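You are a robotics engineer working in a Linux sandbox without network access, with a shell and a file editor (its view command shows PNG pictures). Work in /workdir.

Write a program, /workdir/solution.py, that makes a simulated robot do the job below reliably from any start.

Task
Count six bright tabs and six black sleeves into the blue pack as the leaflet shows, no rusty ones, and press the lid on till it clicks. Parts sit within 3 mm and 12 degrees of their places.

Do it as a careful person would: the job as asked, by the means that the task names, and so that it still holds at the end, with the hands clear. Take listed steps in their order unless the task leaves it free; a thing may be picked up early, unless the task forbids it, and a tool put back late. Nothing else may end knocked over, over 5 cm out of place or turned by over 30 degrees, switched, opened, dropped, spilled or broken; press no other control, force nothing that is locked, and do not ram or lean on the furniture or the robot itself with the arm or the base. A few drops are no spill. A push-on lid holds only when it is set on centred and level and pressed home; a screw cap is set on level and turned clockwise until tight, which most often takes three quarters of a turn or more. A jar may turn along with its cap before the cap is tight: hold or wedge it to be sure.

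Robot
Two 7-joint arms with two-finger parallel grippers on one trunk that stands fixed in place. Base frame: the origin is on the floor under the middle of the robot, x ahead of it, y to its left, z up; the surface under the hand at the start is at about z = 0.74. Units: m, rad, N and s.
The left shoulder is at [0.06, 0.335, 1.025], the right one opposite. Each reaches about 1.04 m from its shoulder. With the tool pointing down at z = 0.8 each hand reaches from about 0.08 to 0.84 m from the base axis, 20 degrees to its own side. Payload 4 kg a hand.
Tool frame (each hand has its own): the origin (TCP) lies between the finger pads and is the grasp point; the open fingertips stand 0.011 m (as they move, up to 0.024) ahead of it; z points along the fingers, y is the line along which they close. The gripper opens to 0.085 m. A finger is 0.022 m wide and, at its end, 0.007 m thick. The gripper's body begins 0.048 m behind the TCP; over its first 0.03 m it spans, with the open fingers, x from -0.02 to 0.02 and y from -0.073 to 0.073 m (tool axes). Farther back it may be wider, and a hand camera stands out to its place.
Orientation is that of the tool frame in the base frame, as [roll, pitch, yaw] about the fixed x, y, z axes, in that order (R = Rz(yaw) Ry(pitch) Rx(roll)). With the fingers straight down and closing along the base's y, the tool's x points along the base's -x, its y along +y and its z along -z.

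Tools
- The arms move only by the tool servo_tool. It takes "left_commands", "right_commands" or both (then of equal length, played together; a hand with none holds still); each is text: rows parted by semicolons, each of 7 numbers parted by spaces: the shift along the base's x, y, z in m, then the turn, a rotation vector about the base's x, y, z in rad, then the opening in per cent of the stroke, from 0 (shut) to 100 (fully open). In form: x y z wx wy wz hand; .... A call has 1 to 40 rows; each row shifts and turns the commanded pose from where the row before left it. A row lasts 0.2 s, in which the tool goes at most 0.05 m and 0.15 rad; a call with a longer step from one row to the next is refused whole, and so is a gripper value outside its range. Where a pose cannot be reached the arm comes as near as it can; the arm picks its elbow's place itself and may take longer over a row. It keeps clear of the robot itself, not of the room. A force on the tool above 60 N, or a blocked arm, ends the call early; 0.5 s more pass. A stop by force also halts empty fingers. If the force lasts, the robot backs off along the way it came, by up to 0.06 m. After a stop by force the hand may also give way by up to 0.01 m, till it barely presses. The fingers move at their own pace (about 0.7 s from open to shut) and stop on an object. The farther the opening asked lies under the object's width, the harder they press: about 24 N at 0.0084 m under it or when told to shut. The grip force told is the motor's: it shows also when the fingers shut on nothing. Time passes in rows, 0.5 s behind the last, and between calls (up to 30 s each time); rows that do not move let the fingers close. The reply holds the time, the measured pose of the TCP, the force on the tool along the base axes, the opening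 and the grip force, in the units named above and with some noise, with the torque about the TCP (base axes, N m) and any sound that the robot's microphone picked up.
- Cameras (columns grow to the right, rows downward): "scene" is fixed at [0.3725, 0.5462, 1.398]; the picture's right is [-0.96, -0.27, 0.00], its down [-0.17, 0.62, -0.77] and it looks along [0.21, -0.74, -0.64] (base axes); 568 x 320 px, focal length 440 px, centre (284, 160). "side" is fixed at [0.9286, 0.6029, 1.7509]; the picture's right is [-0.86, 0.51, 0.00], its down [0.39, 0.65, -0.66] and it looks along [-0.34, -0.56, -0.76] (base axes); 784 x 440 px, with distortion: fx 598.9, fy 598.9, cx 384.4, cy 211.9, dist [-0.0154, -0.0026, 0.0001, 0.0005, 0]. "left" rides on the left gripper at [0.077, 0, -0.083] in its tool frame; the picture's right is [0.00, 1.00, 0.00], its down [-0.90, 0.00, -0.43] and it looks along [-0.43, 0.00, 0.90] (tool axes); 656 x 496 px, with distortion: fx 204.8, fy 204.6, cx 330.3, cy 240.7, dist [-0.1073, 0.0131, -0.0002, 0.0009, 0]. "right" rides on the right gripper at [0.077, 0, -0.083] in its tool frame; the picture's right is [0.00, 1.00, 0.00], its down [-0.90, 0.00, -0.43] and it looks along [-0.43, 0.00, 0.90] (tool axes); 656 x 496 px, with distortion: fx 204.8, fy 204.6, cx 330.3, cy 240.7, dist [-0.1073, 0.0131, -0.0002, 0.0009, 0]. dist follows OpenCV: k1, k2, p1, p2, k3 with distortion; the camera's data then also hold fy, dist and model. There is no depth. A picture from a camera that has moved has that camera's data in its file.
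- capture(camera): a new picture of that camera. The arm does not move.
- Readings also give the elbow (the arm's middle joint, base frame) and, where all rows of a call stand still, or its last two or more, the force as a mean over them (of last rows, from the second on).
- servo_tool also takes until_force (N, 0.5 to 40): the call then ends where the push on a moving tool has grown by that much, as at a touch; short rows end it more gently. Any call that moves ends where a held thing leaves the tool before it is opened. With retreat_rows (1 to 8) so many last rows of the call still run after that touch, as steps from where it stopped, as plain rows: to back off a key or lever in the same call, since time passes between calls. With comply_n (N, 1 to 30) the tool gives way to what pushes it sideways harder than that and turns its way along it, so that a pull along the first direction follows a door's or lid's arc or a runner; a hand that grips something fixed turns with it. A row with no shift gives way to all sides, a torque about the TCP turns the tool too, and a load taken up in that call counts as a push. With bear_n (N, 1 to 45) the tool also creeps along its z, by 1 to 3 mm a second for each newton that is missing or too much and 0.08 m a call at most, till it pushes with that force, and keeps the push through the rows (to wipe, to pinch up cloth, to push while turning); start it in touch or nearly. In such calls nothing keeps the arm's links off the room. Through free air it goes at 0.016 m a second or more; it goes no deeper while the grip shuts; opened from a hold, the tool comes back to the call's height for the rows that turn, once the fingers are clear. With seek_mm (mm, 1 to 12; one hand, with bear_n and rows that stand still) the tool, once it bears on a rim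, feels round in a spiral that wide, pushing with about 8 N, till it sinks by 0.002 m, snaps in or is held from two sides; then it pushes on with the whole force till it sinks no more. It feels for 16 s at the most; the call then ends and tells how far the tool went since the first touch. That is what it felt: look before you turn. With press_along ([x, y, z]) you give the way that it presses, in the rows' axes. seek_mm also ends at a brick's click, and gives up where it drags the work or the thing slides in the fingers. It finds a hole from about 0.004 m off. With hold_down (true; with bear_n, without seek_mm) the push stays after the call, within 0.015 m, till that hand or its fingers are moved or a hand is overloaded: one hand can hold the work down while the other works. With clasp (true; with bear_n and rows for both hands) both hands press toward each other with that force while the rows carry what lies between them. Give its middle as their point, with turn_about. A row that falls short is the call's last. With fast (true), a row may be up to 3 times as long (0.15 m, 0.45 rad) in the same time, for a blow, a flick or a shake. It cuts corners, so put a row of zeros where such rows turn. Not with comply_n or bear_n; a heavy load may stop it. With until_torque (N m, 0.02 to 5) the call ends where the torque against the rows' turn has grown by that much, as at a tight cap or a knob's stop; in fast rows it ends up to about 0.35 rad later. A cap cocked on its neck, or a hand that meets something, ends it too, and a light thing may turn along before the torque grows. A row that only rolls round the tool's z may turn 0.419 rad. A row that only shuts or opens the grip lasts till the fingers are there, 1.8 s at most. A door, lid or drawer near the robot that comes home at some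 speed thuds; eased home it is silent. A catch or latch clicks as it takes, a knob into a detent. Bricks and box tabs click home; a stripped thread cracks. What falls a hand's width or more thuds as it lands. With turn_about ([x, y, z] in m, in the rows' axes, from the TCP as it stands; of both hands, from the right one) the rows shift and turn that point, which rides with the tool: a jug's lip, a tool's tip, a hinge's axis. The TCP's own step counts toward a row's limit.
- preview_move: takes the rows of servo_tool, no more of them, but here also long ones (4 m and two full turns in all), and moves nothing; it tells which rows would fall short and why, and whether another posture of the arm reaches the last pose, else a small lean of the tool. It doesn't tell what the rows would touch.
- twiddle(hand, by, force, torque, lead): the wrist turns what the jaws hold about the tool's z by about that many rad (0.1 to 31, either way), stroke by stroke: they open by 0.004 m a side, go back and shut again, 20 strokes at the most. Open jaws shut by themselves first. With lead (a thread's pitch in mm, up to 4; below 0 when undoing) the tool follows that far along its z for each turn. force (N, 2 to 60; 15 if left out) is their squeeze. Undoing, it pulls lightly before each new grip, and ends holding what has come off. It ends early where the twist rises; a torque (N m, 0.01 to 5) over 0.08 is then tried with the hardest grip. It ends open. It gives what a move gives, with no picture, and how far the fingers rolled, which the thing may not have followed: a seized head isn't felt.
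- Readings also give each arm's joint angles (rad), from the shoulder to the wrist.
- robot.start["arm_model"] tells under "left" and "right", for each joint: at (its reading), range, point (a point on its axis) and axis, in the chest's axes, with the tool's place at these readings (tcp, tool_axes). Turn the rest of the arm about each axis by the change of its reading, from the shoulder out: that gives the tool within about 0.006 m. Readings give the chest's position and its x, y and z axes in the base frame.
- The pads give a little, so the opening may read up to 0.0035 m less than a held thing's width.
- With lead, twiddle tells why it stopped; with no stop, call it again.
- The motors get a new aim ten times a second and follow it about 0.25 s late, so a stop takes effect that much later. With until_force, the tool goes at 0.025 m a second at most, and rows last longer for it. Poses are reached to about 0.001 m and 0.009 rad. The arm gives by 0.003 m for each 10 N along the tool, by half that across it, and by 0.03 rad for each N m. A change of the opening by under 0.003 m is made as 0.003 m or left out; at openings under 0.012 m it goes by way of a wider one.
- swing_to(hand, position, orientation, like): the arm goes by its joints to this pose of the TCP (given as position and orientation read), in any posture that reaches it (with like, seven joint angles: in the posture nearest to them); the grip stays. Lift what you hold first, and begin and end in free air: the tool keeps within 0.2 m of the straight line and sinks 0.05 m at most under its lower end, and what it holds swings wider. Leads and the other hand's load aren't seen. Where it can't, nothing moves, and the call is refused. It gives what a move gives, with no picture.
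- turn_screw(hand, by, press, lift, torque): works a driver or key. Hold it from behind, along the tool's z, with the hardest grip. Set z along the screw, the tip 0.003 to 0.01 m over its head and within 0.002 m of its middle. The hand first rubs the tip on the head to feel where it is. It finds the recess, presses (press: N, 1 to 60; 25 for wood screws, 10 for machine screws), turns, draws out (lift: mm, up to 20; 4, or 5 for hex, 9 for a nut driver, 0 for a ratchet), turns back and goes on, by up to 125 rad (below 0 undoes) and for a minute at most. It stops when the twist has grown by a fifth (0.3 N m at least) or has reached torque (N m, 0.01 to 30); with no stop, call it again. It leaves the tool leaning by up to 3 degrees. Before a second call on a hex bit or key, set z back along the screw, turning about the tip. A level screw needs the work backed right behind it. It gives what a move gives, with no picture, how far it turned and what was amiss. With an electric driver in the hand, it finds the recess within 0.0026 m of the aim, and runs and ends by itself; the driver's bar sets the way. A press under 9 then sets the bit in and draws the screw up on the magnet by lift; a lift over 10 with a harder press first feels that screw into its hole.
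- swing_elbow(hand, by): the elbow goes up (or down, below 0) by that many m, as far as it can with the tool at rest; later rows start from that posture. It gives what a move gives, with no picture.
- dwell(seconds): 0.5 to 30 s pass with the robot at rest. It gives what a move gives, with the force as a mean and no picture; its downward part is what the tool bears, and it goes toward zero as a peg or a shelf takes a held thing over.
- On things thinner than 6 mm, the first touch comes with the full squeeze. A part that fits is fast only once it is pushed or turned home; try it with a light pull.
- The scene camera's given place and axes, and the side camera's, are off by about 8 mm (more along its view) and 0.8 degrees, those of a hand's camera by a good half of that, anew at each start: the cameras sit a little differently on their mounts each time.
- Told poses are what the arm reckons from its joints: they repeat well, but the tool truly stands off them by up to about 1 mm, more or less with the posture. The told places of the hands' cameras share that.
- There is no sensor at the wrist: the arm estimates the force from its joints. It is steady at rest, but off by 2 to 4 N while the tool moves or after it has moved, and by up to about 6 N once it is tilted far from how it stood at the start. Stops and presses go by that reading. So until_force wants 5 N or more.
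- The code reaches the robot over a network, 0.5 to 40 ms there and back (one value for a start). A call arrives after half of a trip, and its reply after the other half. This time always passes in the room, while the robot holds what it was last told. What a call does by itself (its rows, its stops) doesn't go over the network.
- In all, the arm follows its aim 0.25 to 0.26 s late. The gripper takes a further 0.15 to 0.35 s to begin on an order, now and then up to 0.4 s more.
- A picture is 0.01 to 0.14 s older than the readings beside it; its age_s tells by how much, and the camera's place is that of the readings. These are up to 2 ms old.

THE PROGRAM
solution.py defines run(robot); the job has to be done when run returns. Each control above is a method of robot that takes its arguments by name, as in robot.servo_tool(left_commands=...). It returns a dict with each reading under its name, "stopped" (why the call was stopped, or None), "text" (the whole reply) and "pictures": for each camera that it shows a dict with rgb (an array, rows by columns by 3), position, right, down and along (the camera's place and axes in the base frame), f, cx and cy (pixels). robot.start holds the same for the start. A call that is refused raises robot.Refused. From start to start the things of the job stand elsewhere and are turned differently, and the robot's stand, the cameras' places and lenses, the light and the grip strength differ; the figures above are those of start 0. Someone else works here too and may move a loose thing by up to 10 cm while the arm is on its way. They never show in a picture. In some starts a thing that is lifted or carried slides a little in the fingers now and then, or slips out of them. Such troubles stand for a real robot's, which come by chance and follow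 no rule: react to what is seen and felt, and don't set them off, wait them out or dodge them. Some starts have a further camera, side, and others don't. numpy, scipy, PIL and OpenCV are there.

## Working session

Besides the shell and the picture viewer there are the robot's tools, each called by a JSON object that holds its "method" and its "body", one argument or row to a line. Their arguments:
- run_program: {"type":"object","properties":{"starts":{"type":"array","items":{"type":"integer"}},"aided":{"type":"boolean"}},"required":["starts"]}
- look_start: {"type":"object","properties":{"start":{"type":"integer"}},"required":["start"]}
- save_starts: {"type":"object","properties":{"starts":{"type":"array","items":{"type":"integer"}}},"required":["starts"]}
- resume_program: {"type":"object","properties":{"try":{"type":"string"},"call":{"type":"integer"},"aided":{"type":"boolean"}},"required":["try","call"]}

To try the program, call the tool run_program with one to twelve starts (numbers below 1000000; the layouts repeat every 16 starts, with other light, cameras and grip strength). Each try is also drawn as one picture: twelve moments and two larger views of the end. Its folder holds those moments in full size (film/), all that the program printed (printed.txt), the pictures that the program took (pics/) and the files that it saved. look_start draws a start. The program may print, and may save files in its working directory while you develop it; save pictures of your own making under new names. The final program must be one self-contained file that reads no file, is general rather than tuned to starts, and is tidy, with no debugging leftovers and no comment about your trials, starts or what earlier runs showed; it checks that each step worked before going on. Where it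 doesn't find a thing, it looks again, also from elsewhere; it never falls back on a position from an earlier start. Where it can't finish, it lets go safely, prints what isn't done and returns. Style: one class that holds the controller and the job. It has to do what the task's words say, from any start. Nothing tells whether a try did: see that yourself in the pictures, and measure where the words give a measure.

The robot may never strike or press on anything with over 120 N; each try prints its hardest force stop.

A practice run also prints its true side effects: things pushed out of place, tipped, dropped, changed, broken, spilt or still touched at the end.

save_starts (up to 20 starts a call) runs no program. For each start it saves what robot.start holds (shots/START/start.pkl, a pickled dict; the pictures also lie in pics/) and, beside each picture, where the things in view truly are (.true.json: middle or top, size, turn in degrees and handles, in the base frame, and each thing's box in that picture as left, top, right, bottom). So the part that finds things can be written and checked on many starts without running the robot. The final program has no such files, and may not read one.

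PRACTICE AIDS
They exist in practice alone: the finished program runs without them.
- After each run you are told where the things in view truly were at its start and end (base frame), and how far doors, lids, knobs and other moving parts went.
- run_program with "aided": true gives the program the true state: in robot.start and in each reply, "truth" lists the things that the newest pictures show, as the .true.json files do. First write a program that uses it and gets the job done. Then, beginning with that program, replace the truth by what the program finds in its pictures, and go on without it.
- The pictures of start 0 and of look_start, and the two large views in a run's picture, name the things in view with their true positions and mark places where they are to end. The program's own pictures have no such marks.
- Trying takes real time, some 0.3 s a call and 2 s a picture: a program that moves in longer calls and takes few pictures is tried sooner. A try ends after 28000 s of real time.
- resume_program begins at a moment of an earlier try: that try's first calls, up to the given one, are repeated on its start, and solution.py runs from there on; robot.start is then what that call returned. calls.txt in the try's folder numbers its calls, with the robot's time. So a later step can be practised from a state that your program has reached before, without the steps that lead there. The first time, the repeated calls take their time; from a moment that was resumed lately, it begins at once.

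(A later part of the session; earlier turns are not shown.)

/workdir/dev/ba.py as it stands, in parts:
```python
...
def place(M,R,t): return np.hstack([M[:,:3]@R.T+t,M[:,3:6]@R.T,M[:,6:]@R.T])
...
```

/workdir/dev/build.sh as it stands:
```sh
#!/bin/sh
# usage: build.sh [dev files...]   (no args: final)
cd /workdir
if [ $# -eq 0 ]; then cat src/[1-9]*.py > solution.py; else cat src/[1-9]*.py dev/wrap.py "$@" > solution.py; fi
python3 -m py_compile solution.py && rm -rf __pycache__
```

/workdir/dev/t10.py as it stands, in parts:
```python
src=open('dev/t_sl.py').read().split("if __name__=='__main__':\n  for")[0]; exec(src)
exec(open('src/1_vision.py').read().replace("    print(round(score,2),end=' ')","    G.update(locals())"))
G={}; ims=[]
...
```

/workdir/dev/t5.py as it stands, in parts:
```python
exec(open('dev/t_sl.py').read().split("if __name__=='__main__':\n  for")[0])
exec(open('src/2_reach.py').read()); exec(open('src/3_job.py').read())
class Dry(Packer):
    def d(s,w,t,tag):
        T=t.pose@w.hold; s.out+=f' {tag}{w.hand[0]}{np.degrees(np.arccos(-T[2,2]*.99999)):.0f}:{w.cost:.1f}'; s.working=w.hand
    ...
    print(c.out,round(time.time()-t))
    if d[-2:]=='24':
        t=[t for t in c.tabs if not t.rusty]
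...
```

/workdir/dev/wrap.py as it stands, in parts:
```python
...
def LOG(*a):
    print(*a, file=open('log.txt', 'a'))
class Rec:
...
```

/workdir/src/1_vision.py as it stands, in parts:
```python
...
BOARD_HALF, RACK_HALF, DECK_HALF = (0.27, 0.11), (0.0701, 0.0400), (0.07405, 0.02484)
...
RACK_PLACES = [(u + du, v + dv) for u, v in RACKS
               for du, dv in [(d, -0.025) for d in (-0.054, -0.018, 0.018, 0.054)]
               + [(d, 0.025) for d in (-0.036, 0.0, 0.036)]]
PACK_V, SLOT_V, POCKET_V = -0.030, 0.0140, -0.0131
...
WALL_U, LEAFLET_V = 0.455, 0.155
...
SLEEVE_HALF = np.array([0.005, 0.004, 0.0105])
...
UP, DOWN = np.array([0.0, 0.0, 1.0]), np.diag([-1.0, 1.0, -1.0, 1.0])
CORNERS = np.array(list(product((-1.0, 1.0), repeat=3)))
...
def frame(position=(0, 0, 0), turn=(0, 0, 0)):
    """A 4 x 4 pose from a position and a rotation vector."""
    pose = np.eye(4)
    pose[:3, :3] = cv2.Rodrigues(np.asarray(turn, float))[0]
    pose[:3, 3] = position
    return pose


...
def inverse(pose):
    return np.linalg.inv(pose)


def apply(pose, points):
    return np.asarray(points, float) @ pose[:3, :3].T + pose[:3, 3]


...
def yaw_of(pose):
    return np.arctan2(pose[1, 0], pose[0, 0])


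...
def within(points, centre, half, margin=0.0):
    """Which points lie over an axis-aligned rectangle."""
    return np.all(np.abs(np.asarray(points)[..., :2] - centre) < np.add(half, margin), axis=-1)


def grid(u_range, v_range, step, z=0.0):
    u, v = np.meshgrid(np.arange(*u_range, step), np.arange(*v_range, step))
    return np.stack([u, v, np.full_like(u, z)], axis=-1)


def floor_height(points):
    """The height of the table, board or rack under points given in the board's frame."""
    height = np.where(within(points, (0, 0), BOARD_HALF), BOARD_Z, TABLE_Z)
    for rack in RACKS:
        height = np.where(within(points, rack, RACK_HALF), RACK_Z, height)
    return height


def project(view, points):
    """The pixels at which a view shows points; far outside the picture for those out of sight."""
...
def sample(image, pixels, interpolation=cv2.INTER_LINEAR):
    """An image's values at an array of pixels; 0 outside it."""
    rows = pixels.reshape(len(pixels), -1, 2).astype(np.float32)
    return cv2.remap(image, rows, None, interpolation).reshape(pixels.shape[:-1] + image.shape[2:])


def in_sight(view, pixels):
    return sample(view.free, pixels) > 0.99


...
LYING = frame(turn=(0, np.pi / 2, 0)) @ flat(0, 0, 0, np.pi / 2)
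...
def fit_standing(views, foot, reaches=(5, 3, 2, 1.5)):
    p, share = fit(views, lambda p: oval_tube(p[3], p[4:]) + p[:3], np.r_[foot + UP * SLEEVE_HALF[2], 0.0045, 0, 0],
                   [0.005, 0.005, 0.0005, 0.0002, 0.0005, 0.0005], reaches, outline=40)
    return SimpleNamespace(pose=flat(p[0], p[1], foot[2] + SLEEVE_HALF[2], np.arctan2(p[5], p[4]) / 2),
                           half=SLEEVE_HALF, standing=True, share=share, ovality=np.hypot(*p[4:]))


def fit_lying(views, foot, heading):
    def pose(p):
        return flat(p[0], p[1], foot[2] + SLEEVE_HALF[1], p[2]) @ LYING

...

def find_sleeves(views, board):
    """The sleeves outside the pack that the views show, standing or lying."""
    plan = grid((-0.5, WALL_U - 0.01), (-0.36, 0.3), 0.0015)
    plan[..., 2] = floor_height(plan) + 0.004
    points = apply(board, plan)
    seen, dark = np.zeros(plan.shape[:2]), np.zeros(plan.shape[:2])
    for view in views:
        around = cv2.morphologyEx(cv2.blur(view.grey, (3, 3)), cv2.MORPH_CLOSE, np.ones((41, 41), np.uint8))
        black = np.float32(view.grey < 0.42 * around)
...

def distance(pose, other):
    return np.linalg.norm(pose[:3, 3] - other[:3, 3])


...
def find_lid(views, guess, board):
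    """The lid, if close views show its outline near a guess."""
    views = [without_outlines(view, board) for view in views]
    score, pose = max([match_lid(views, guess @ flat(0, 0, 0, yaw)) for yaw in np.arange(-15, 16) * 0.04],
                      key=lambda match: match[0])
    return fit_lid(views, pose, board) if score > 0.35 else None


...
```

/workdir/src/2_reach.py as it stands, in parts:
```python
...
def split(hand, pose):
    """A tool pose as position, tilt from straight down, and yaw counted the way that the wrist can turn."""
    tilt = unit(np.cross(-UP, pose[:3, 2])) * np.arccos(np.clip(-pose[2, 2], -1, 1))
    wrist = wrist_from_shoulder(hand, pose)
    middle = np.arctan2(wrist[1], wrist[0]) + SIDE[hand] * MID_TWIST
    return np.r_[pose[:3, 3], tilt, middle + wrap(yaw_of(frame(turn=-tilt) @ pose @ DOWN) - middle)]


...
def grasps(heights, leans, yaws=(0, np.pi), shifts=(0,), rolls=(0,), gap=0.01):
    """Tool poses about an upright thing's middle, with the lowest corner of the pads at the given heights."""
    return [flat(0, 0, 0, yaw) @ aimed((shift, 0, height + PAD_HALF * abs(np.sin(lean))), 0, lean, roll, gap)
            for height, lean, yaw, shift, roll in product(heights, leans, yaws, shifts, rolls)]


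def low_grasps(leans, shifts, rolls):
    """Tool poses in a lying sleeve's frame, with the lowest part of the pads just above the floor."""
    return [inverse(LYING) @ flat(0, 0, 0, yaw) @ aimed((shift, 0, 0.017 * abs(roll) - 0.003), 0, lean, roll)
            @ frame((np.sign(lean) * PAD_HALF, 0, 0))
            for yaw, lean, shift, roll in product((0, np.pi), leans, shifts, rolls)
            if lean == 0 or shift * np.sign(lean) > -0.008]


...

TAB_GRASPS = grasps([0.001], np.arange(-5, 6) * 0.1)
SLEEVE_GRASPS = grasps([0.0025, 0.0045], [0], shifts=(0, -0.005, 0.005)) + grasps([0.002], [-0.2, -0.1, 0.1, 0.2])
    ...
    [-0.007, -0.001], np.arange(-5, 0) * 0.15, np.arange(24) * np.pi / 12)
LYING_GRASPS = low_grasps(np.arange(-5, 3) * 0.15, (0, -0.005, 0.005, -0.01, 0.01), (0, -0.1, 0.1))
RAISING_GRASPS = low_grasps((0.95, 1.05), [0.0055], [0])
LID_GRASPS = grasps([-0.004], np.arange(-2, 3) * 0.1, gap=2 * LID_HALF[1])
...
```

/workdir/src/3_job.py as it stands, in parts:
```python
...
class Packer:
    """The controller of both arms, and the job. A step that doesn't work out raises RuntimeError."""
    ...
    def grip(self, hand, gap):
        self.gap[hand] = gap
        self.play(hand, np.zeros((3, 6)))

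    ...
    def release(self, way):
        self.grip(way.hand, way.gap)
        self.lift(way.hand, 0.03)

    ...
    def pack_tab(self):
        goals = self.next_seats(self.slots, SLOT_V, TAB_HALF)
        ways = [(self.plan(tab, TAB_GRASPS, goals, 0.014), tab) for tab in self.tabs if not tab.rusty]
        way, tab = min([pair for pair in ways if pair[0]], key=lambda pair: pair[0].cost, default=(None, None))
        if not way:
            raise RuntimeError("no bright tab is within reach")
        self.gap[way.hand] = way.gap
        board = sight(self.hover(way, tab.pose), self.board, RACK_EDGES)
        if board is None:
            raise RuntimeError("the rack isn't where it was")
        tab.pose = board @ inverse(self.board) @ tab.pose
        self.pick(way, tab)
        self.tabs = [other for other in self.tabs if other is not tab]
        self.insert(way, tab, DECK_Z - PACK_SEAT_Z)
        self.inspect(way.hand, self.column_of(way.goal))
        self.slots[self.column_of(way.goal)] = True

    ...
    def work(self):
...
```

View /workdir/dev/a.png

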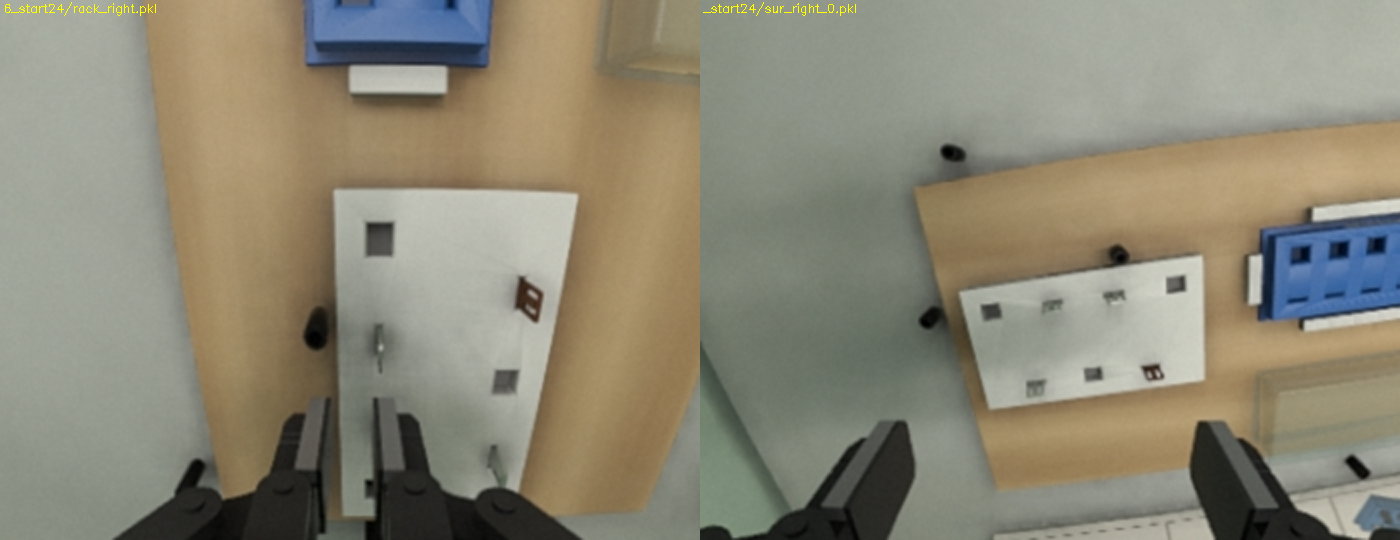

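```bash
cd /workdir && python3 - <<'EOF'
s=open('src/1_vision.py').read()
a=s.index('def find_sleeves('); b=s.index('def distance(')
s=s[:a]+'''def fit_sleeve(views, board, place):
    """The sleeve, standing or lying, that best explains the views near a place in the board's frame."""
    middle = apply(board, place)
    views = [view for view in views if in_sight(view, project(view, middle[None]))[0]]
    views = sorted(views, key=lambda view: np.linalg.norm(view.pose[:3, 3] - middle))[:4]
    feet = [np.r_[middle[:2], z] for z in np.unique(floor_height(place + 0.007 * CORNERS))]
    fits = [fit_standing(views, foot) for foot in feet]
    if max(found.share for found in fits) < 0.85:
        outward = place[:2] - np.clip(place[:2], 0.03 - np.array(BOARD_HALF), np.array(BOARD_HALF) - 0.03)
        heading = yaw_of(board) + np.arctan2(outward[1], outward[0])
        fits += [fit_lying(views, foot, heading + turn) for foot in feet for turn in np.arange(-2, 3) * np.pi / 5]
    return max(fits, key=lambda found: found.share)


def find_sleeves(views, board):
    """The sleeves outside the pack that the views show."""
    plan = grid((-0.5, WALL_U - 0.01), (-0.36, 0.3), 0.0015)
    plan[..., 2] = floor_height(plan)
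    points = apply(board, plan)[:, :, None] + np.outer((0.004, 0.015), UP)
    seen, dark = np.zeros(points.shape[:3]), np.zeros(points.shape[:3])
    for view in views:
        around = cv2.morphologyEx(cv2.blur(view.grey, (3, 3)), cv2.MORPH_CLOSE, np.ones((41, 41), np.uint8))
        pixels = project(view, points)
        visible = in_sight(view, pixels)
        seen += visible
        dark += visible * sample(np.float32(view.grey < 0.42 * around), pixels)
    darkness = np.max(dark / np.maximum(seen, 2), axis=-1)
    mask = (darkness > 0.55) & ~within(plan, (0, PACK_V), DECK_HALF, 0.008)
    mask &= ~np.any([within(plan, place, (0.008, 0.008)) for place in RACK_PLACES], axis=0)
    mask &= (plan[..., 1] < LEAFLET_V + 0.01) | (np.abs(plan[..., 0]) > 0.24)
    depth = cv2.distanceTransform(mask.astype(np.uint8), cv2.DIST_L2, 3)
    depth = cv2.GaussianBlur(depth * np.float32(darkness) ** 3, (0, 0), 1.5)
    sleeves = []
    for _ in range(30):
        peak = np.unravel_index(np.argmax(depth), depth.shape)
        if depth[peak] < 0.6:
            break
        sleeve = fit_sleeve(views, board, plan[peak])
        depth[within(plan, plan[peak][:2], (0.007, 0.007))] = 0
        if sleeve.share > 0.6 and all(distance(sleeve.pose, other.pose) > 0.011 for other in sleeves):
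            sleeves.append(sleeve)
            depth[np.all(np.abs(apply(inverse(sleeve.pose), points[:, :, 0])) < SLEEVE_HALF + 0.004, axis=-1)] = 0
    return sorted(sleeves, key=lambda found: -found.share)


'''+s[b:]
s=s.replace("if score > 0.35 else None","if score > 0.42 else None")
open('src/1_vision.py','w').write(s)
s=open('src/2_reach.py').read()
s=s.replace("def low_grasps(leans, shifts, rolls):","def low_grasps(yaws, leans, shifts, rolls):").replace("product((0, np.pi), leans, shifts, rolls)","product(yaws, leans, shifts, rolls)")
s=s.replace("low_grasps(np.arange(-5, 3)","low_grasps((0, np.pi), np.arange(-5, 3)").replace("low_grasps((0.95, 1.05)","low_grasps([0], (0.95, 1.05)")
s=s.replace("TAB_GRASPS = grasps([0.001],","TAB_GRASPS = grasps([0.001, 0.006],")
open('src/2_reach.py','w').write(s)
s=open('src/3_job.py').read()
s=s.replace("TAB_GRASPS, goals, 0.014","TAB_GRASPS, goals, 0.008").replace("self.grip(way.hand, way.gap)\n        self.lift","self.grip(way.hand, max(way.gap, 0.014))\n        self.lift")
open('src/3_job.py','w').write(s)
s=open('dev/t5.py').read(); open('dev/t5.py','w').write(s[:s.index("    if d[-2:]=='24'")])
EOF
python3 dev/t5.py | sed 's/:[0-9.]*>/>/g' | cut -c1-200
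cat > dev/main.py <<'EOF'


def _fmt(c, t):
    if t is None: return 'None'
    P = inverse(c.board) @ t.pose
    if not getattr(t, 'standing', True): P = P @ inverse(LYING)
    return f"({P[0,3]*1000:.1f},{P[1,3]*1000:.1f},{P[2,3]*1000:.1f},y{np.degrees(yaw_of(P)):.0f}{'' if getattr(t,'standing',True) else ' L'} s{getattr(t,'share',0):.2f})"
def _truth(c, key):
    return ' '.join('(%.1f,%.1f,%.0f,y%.0f,t%d)' % (*(apply(inverse(c.board), t['centre']) * 1000), t['yaw'] - np.degrees(yaw_of(c.board)), t['tilt']) for t in (c.robot.truth or []) if key in t['name'])
def _trace(name):
    f = getattr(Packer, name)
    def g(c, *a, **k):
        LOG('>', name, *[f'{x.hand} cost{x.cost:.1f} lean{np.degrees(np.arccos(-.99999*(x.goal@x.hold)[2,2])):.0f}' if hasattr(x, 'hold') else _fmt(c, x) if hasattr(x, 'half') else x for x in a if not isinstance(x, (list, np.ndarray)) and not hasattr(x, 'grey')])
        try: out = f(c, *a, **k)
        except RuntimeError as e:
            LOG('!!', name, e); raise
        if name == 'take_stock':
            LOG('= stock', ''.join('R' if t.rusty else 'b' for t in c.tabs), *[_fmt(c, s) for s in c.sleeves], 'lid', _fmt(c, c.lid)); LOG('= truth', _truth(c, 'sleeve'), 'lid', _truth(c, 'lid'))
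        if name == 'refit': LOG('= refit', _fmt(c, a[0]))
        if name == 'pick_lid': LOG('= lid', _fmt(c, c.lid), _truth(c, 'lid'))
        if name in ('pack_tab', 'pack_sleeve', 'put_lid_on', 'take_stock'):
            _pk.dump({k: v for k, v in vars(c).items() if k not in ('robot', 'state')}, open(f'state_{c.robot.n}.pkl', 'wb'))
        return out
    setattr(Packer, name, g)
for _n in list(vars(Packer)):
    if callable(getattr(Packer, _n)) and _n not in '__init__ tool play move travel grip holds look corrected seat next_seats column_of loose_things judge plan free_spots lift hover line_up lower'.split(): _trace(_n)
def run(robot):
    c = Packer(Rec(robot)); t0 = _time.process_time()
    c.work()
    print('slots', sum(c.slots), 'pockets', sum(c.pockets), 'closed', c.closed, 'cpu', round(_time.process_time() - t0))
EOF
sh dev/build.sh dev/main.py
```

```text
t0 bRbbbbRb 6 Tr0>5 Tr0>4 Tl0>0 Tl0>1 Tr0>3 Tl0>2 Sl0>0 Sl0>1 Sl6>2 Sr0>5 Sr0>4 Sr17>stage Sr0>3 LIDr0>2 1
11 bRbbbbRb 6 Tl0>0 Tl0>1 Tr0>5 Tr0>4 Tl0>2 Tr6>3 Sr0>5 Sr0>4 Sl0>0 Sl0>1 Sr26>stage Sr0>3 Lyl0>stage Lyl54>stage Sl0>2 LIDr0>2 1
t9 bRbbbbRb 6 Tr0>5 Tr0>4 Tr0>3 Tr0>2 Tl11>0 Tr17>1 Sr0>5 Sr0>4 Sr0>3 Sr0>2 Sl6>0 Lyr0>stage Lyr54>stage Sr0>1 LIDr5>stage LIDr0>2 1
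17 bRbbbbRb 6 Tr0>5 Tl0>0 Tl0>1 Tr0>4 Tr0>3 Tl0>2 Sl0>0 Sl0>1 Sl0>2 Sr0>5 Sr0>4 Sr11>3 LIDl6>3 1
18 bRbbbbRb 6 Tr0>5 Tl0>0 Tl0>1 Tr0>4 Tr0>3 Tr0>2 Sr0>5 Sr0>4 Sr0>3 Sr0>2 Sr6>1 Sl0>0 LIDr0>3 1
19 bRbbRb 6 Tl0>0 Tr0>5 Tl0>1 Tl0>2 !! no bright tab is within reach 0
20 bRbbbbRb 6 Tr0>5 Tr0>4 Tr0>3 Tr0>2 Tl11>0 Tl17>1 Sl6>0 Sr0>5 Sr0>4 Sr0>3 Sr6>2 Lyr34>stage Lyr54>stage Sr0>1 LIDr0>2 1
21 bRbbbbRb 6 Tl0>0 Tr0>5 Tr0>4 Tl0>1 Tl0>2 Tr0>3 Sr0>5 Sr0>4 Sr6>3 Sl0>0 Sl0>1 Sl17>stage Sl0>2 LIDl21>stage LIDr0>2 1
23 bRbbbbRb 6 Tr0>5 Tr0>4 Tl0>0 Tr0>3 Tr0>2 Tl0>1 Sl0>0 Sl0>1 Sr0>5 Sr0>4 Sr6>3 Lyr0>stage Lyr54>stage Sr0>2 LIDr11>2 1
24 bRbbbbRb 6 Tr0>5 Tr0>4 Tl0>0 Tl6>1 Tr0>3 Tl6>2 Sl0>0 Sl0>1 Sr0>5 Sr0>4 Sr0>3 Sr26>stage Sr0>2 LIDr8>stage LIDr0>3 1
26 bRbbbbRb 6 Tr0>5 Tr0>4 Tr0>3 Tr0>2 Tl11>0 Tl11>1 Sl6>0 Sr0>5 Sr0>4 Sr0>3 Sr0>2 Sl11>1 LIDr5>stage LIDr0>3 1
28 bRbbbbRb 6 Tl0>0 Tr0>5 Tr0>4 Tl0>1 Tr6>3 Tl0>2 Sl0>0 Sl0>1 Sr0>5 Sr0>4 Lyl26>stage Lyl54>stage Sl0>2 Lyr0>stage Lyr54>stage Sr0>3 LIDl5>stage LIDl0>2 1
29 bRbbbbRb 6 Tl0>0 Tr0>5 Tr0>4 Tl0>1 Tl0>2 Tr0>3 Sr0>5 Sr0>4 Sr0>3 Sr6>2 Sl0>0 Sl6>1 LIDr11>3 1
30 bRbbbbRb 6 Tr0>5 Tl0>0 Tr0>4 Tr0>3 Tr0>2 Tl0>1 Sl0>0 Sl0>1 Sl0>2 Sr0>5 Sr0>4 Sr0>3 LIDr0>2 1
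31 bRbbbbRb 6 Tr0>5 Tr0>4 Tl0>0 Tr0>3 Tr0>2 Tl0>1 Sl0>0 Sl0>1 Sl11>2 Sr0>5 Sr0>4 Lyr0>stage Lyl54>stage Sr0>3 LIDr0>2 1
```

```bash
cd /workdir && ls -la . src dev runs 2>/dev/null | head -80 && wc -l src/*
```

```text
.:
total 96
drwxr-xr-x  8 agent agent  4096 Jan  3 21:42 .
drwxr-xr-x 22 root  root   4096 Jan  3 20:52 ..
drwxr-xr-x  2 agent agent  4096 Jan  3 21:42 dev
drwxr-xr-x  2 agent agent  4096 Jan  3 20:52 pics
drwxr-xr-x 23 agent agent  4096 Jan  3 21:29 runs
drwxr-xr-x 18 agent agent  4096 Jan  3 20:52 shots
-rw-r--r--  1 agent agent 58060 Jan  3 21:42 solution.py
drwxr-xr-x  2 agent agent  4096 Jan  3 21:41 src
drwxr-xr-x  3 agent agent  4096 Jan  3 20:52 start0

dev:
total 2272
drwxr-xr-x 2 agent agent    4096 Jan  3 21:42 .
drwxr-xr-x 8 agent agent    4096 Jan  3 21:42 ..
-rw-r--r-- 1 agent agent  703344 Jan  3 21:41 a.png
-rw-r--r-- 1 agent agent 1432459 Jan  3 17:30 b.png
-rw-r--r-- 1 agent agent    3678 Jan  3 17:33 ba.pkl
-rw-r--r-- 1 agent agent    7174 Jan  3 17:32 ba.py
-rw-r--r-- 1 agent agent    1778 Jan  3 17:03 base.py
-rw-r--r-- 1 agent agent     243 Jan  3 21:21 build.sh
-rw-r--r-- 1 agent agent     943 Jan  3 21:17 cal_005_start0.cache
-rw-r--r-- 1 agent agent     943 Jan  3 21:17 cal_005_start11.cache
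-rw-r--r-- 1 agent agent     943 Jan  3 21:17 cal_005_start9.cache
-rw-r--r-- 1 agent agent     943 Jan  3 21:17 cal_006_start17.cache
-rw-r--r-- 1 agent agent     943 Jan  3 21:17 cal_006_start18.cache
-rw-r--r-- 1 agent agent     943 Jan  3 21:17 cal_006_start19.cache
-rw-r--r-- 1 agent agent     943 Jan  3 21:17 cal_006_start20.cache
-rw-r--r-- 1 agent agent     943 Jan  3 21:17 cal_006_start21.cache
-rw-r--r-- 1 agent agent     943 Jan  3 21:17 cal_006_start23.cache
-rw-r--r-- 1 agent agent     943 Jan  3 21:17 cal_006_start24.cache
-rw-r--r-- 1 agent agent     943 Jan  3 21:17 cal_006_start26.cache
-rw-r--r-- 1 agent agent     943 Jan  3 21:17 cal_006_start28.cache
-rw-r--r-- 1 agent agent     943 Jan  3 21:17 cal_006_start29.cache
-rw-r--r-- 1 agent agent     943 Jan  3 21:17 cal_006_start30.cache
-rw-r--r-- 1 agent agent     943 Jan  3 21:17 cal_006_start31.cache
-rw-r--r-- 1 agent agent    4764 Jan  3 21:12 collect.py
-rw-r--r-- 1 agent agent    1971 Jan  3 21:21 exp1.py
-rw-r--r-- 1 agent agent    1601 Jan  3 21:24 exp2.py
-rw-r--r-- 1 agent agent    1586 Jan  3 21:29 exp3.py
-rw-r--r-- 1 agent agent     669 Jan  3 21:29 exph.py
-rw-r--r-- 1 agent agent     806 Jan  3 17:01 geo.py
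-rw-r--r-- 1 agent agent    2047 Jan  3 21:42 main.py
-rw-r--r-- 1 agent agent     320 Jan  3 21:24 rec.py
-rw-r--r-- 1 agent agent     712 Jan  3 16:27 show.py
-rw-r--r-- 1 agent agent     547 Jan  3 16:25 summ.py
-rw-r--r-- 1 agent agent     981 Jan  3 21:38 t10.py
-rw-r--r-- 1 agent agent     323 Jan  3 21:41 t11.py
-rw-r--r-- 1 agent agent     822 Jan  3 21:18 t2.py
-rw-r--r-- 1 agent agent    1234 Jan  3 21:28 t3.py
-rw-r--r-- 1 agent agent    1506 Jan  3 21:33 t4.py
-rw-r--r-- 1 agent agent    1624 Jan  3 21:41 t5.py
-rw-r--r-- 1 agent agent    1237 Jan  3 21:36 t6.py
-rw-r--r-- 1 agent agent     731 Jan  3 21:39 t7.py
-rw-r--r-- 1 agent agent     850 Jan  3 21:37 t8.py
-rw-r--r-- 1 agent agent     692 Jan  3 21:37 t9.py
-rw-r--r-- 1 agent agent    1244 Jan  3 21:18 t_sl.py
-rw-r--r-- 1 agent agent    1979 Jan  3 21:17 tv.py
-rw-r--r-- 1 agent agent    1831 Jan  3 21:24 wrap.py

runs:
total 92
drwxr-xr-x 23 agent agent 4096 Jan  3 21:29 .
drwxr-xr-x  8 agent agent 4096 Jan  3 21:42 ..
drwxr-xr-x  2 agent agent 4096 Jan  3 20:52 002_start0
drwxr-xr-x  2 agent agent 4096 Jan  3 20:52 003_start0
drwxr-xr-x  2 agent agent 4096 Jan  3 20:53 004_start0
drwxr-xr-x  2 agent agent 4096 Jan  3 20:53 005_start0
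drwxr-xr-x  2 agent agent 4096 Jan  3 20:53 005_start11
drwxr-xr-x  2 agent agent 4096 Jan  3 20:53 005_start9
drwxr-xr-x  4 agent agent 4096 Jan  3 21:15 006_start17
drwxr-xr-x  4 agent agent 4096 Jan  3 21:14 006_start18
drwxr-xr-x  4 agent agent 4096 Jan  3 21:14 006_start19
drwxr-xr-x  4 agent agent 4096 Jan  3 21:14 006_start20
drwxr-xr-x  4 agent agent 4096 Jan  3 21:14 006_start21
drwxr-xr-x  4 agent agent 4096 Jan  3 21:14 006_start23
drwxr-xr-x  4 agent agent 4096 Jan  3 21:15 006_start24
drwxr-xr-x  4 agent agent 4096 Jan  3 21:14 006_start26
  523 src/1_vision.py
  118 src/2_reach.py
  437 src/3_job.py
 1078 total
```

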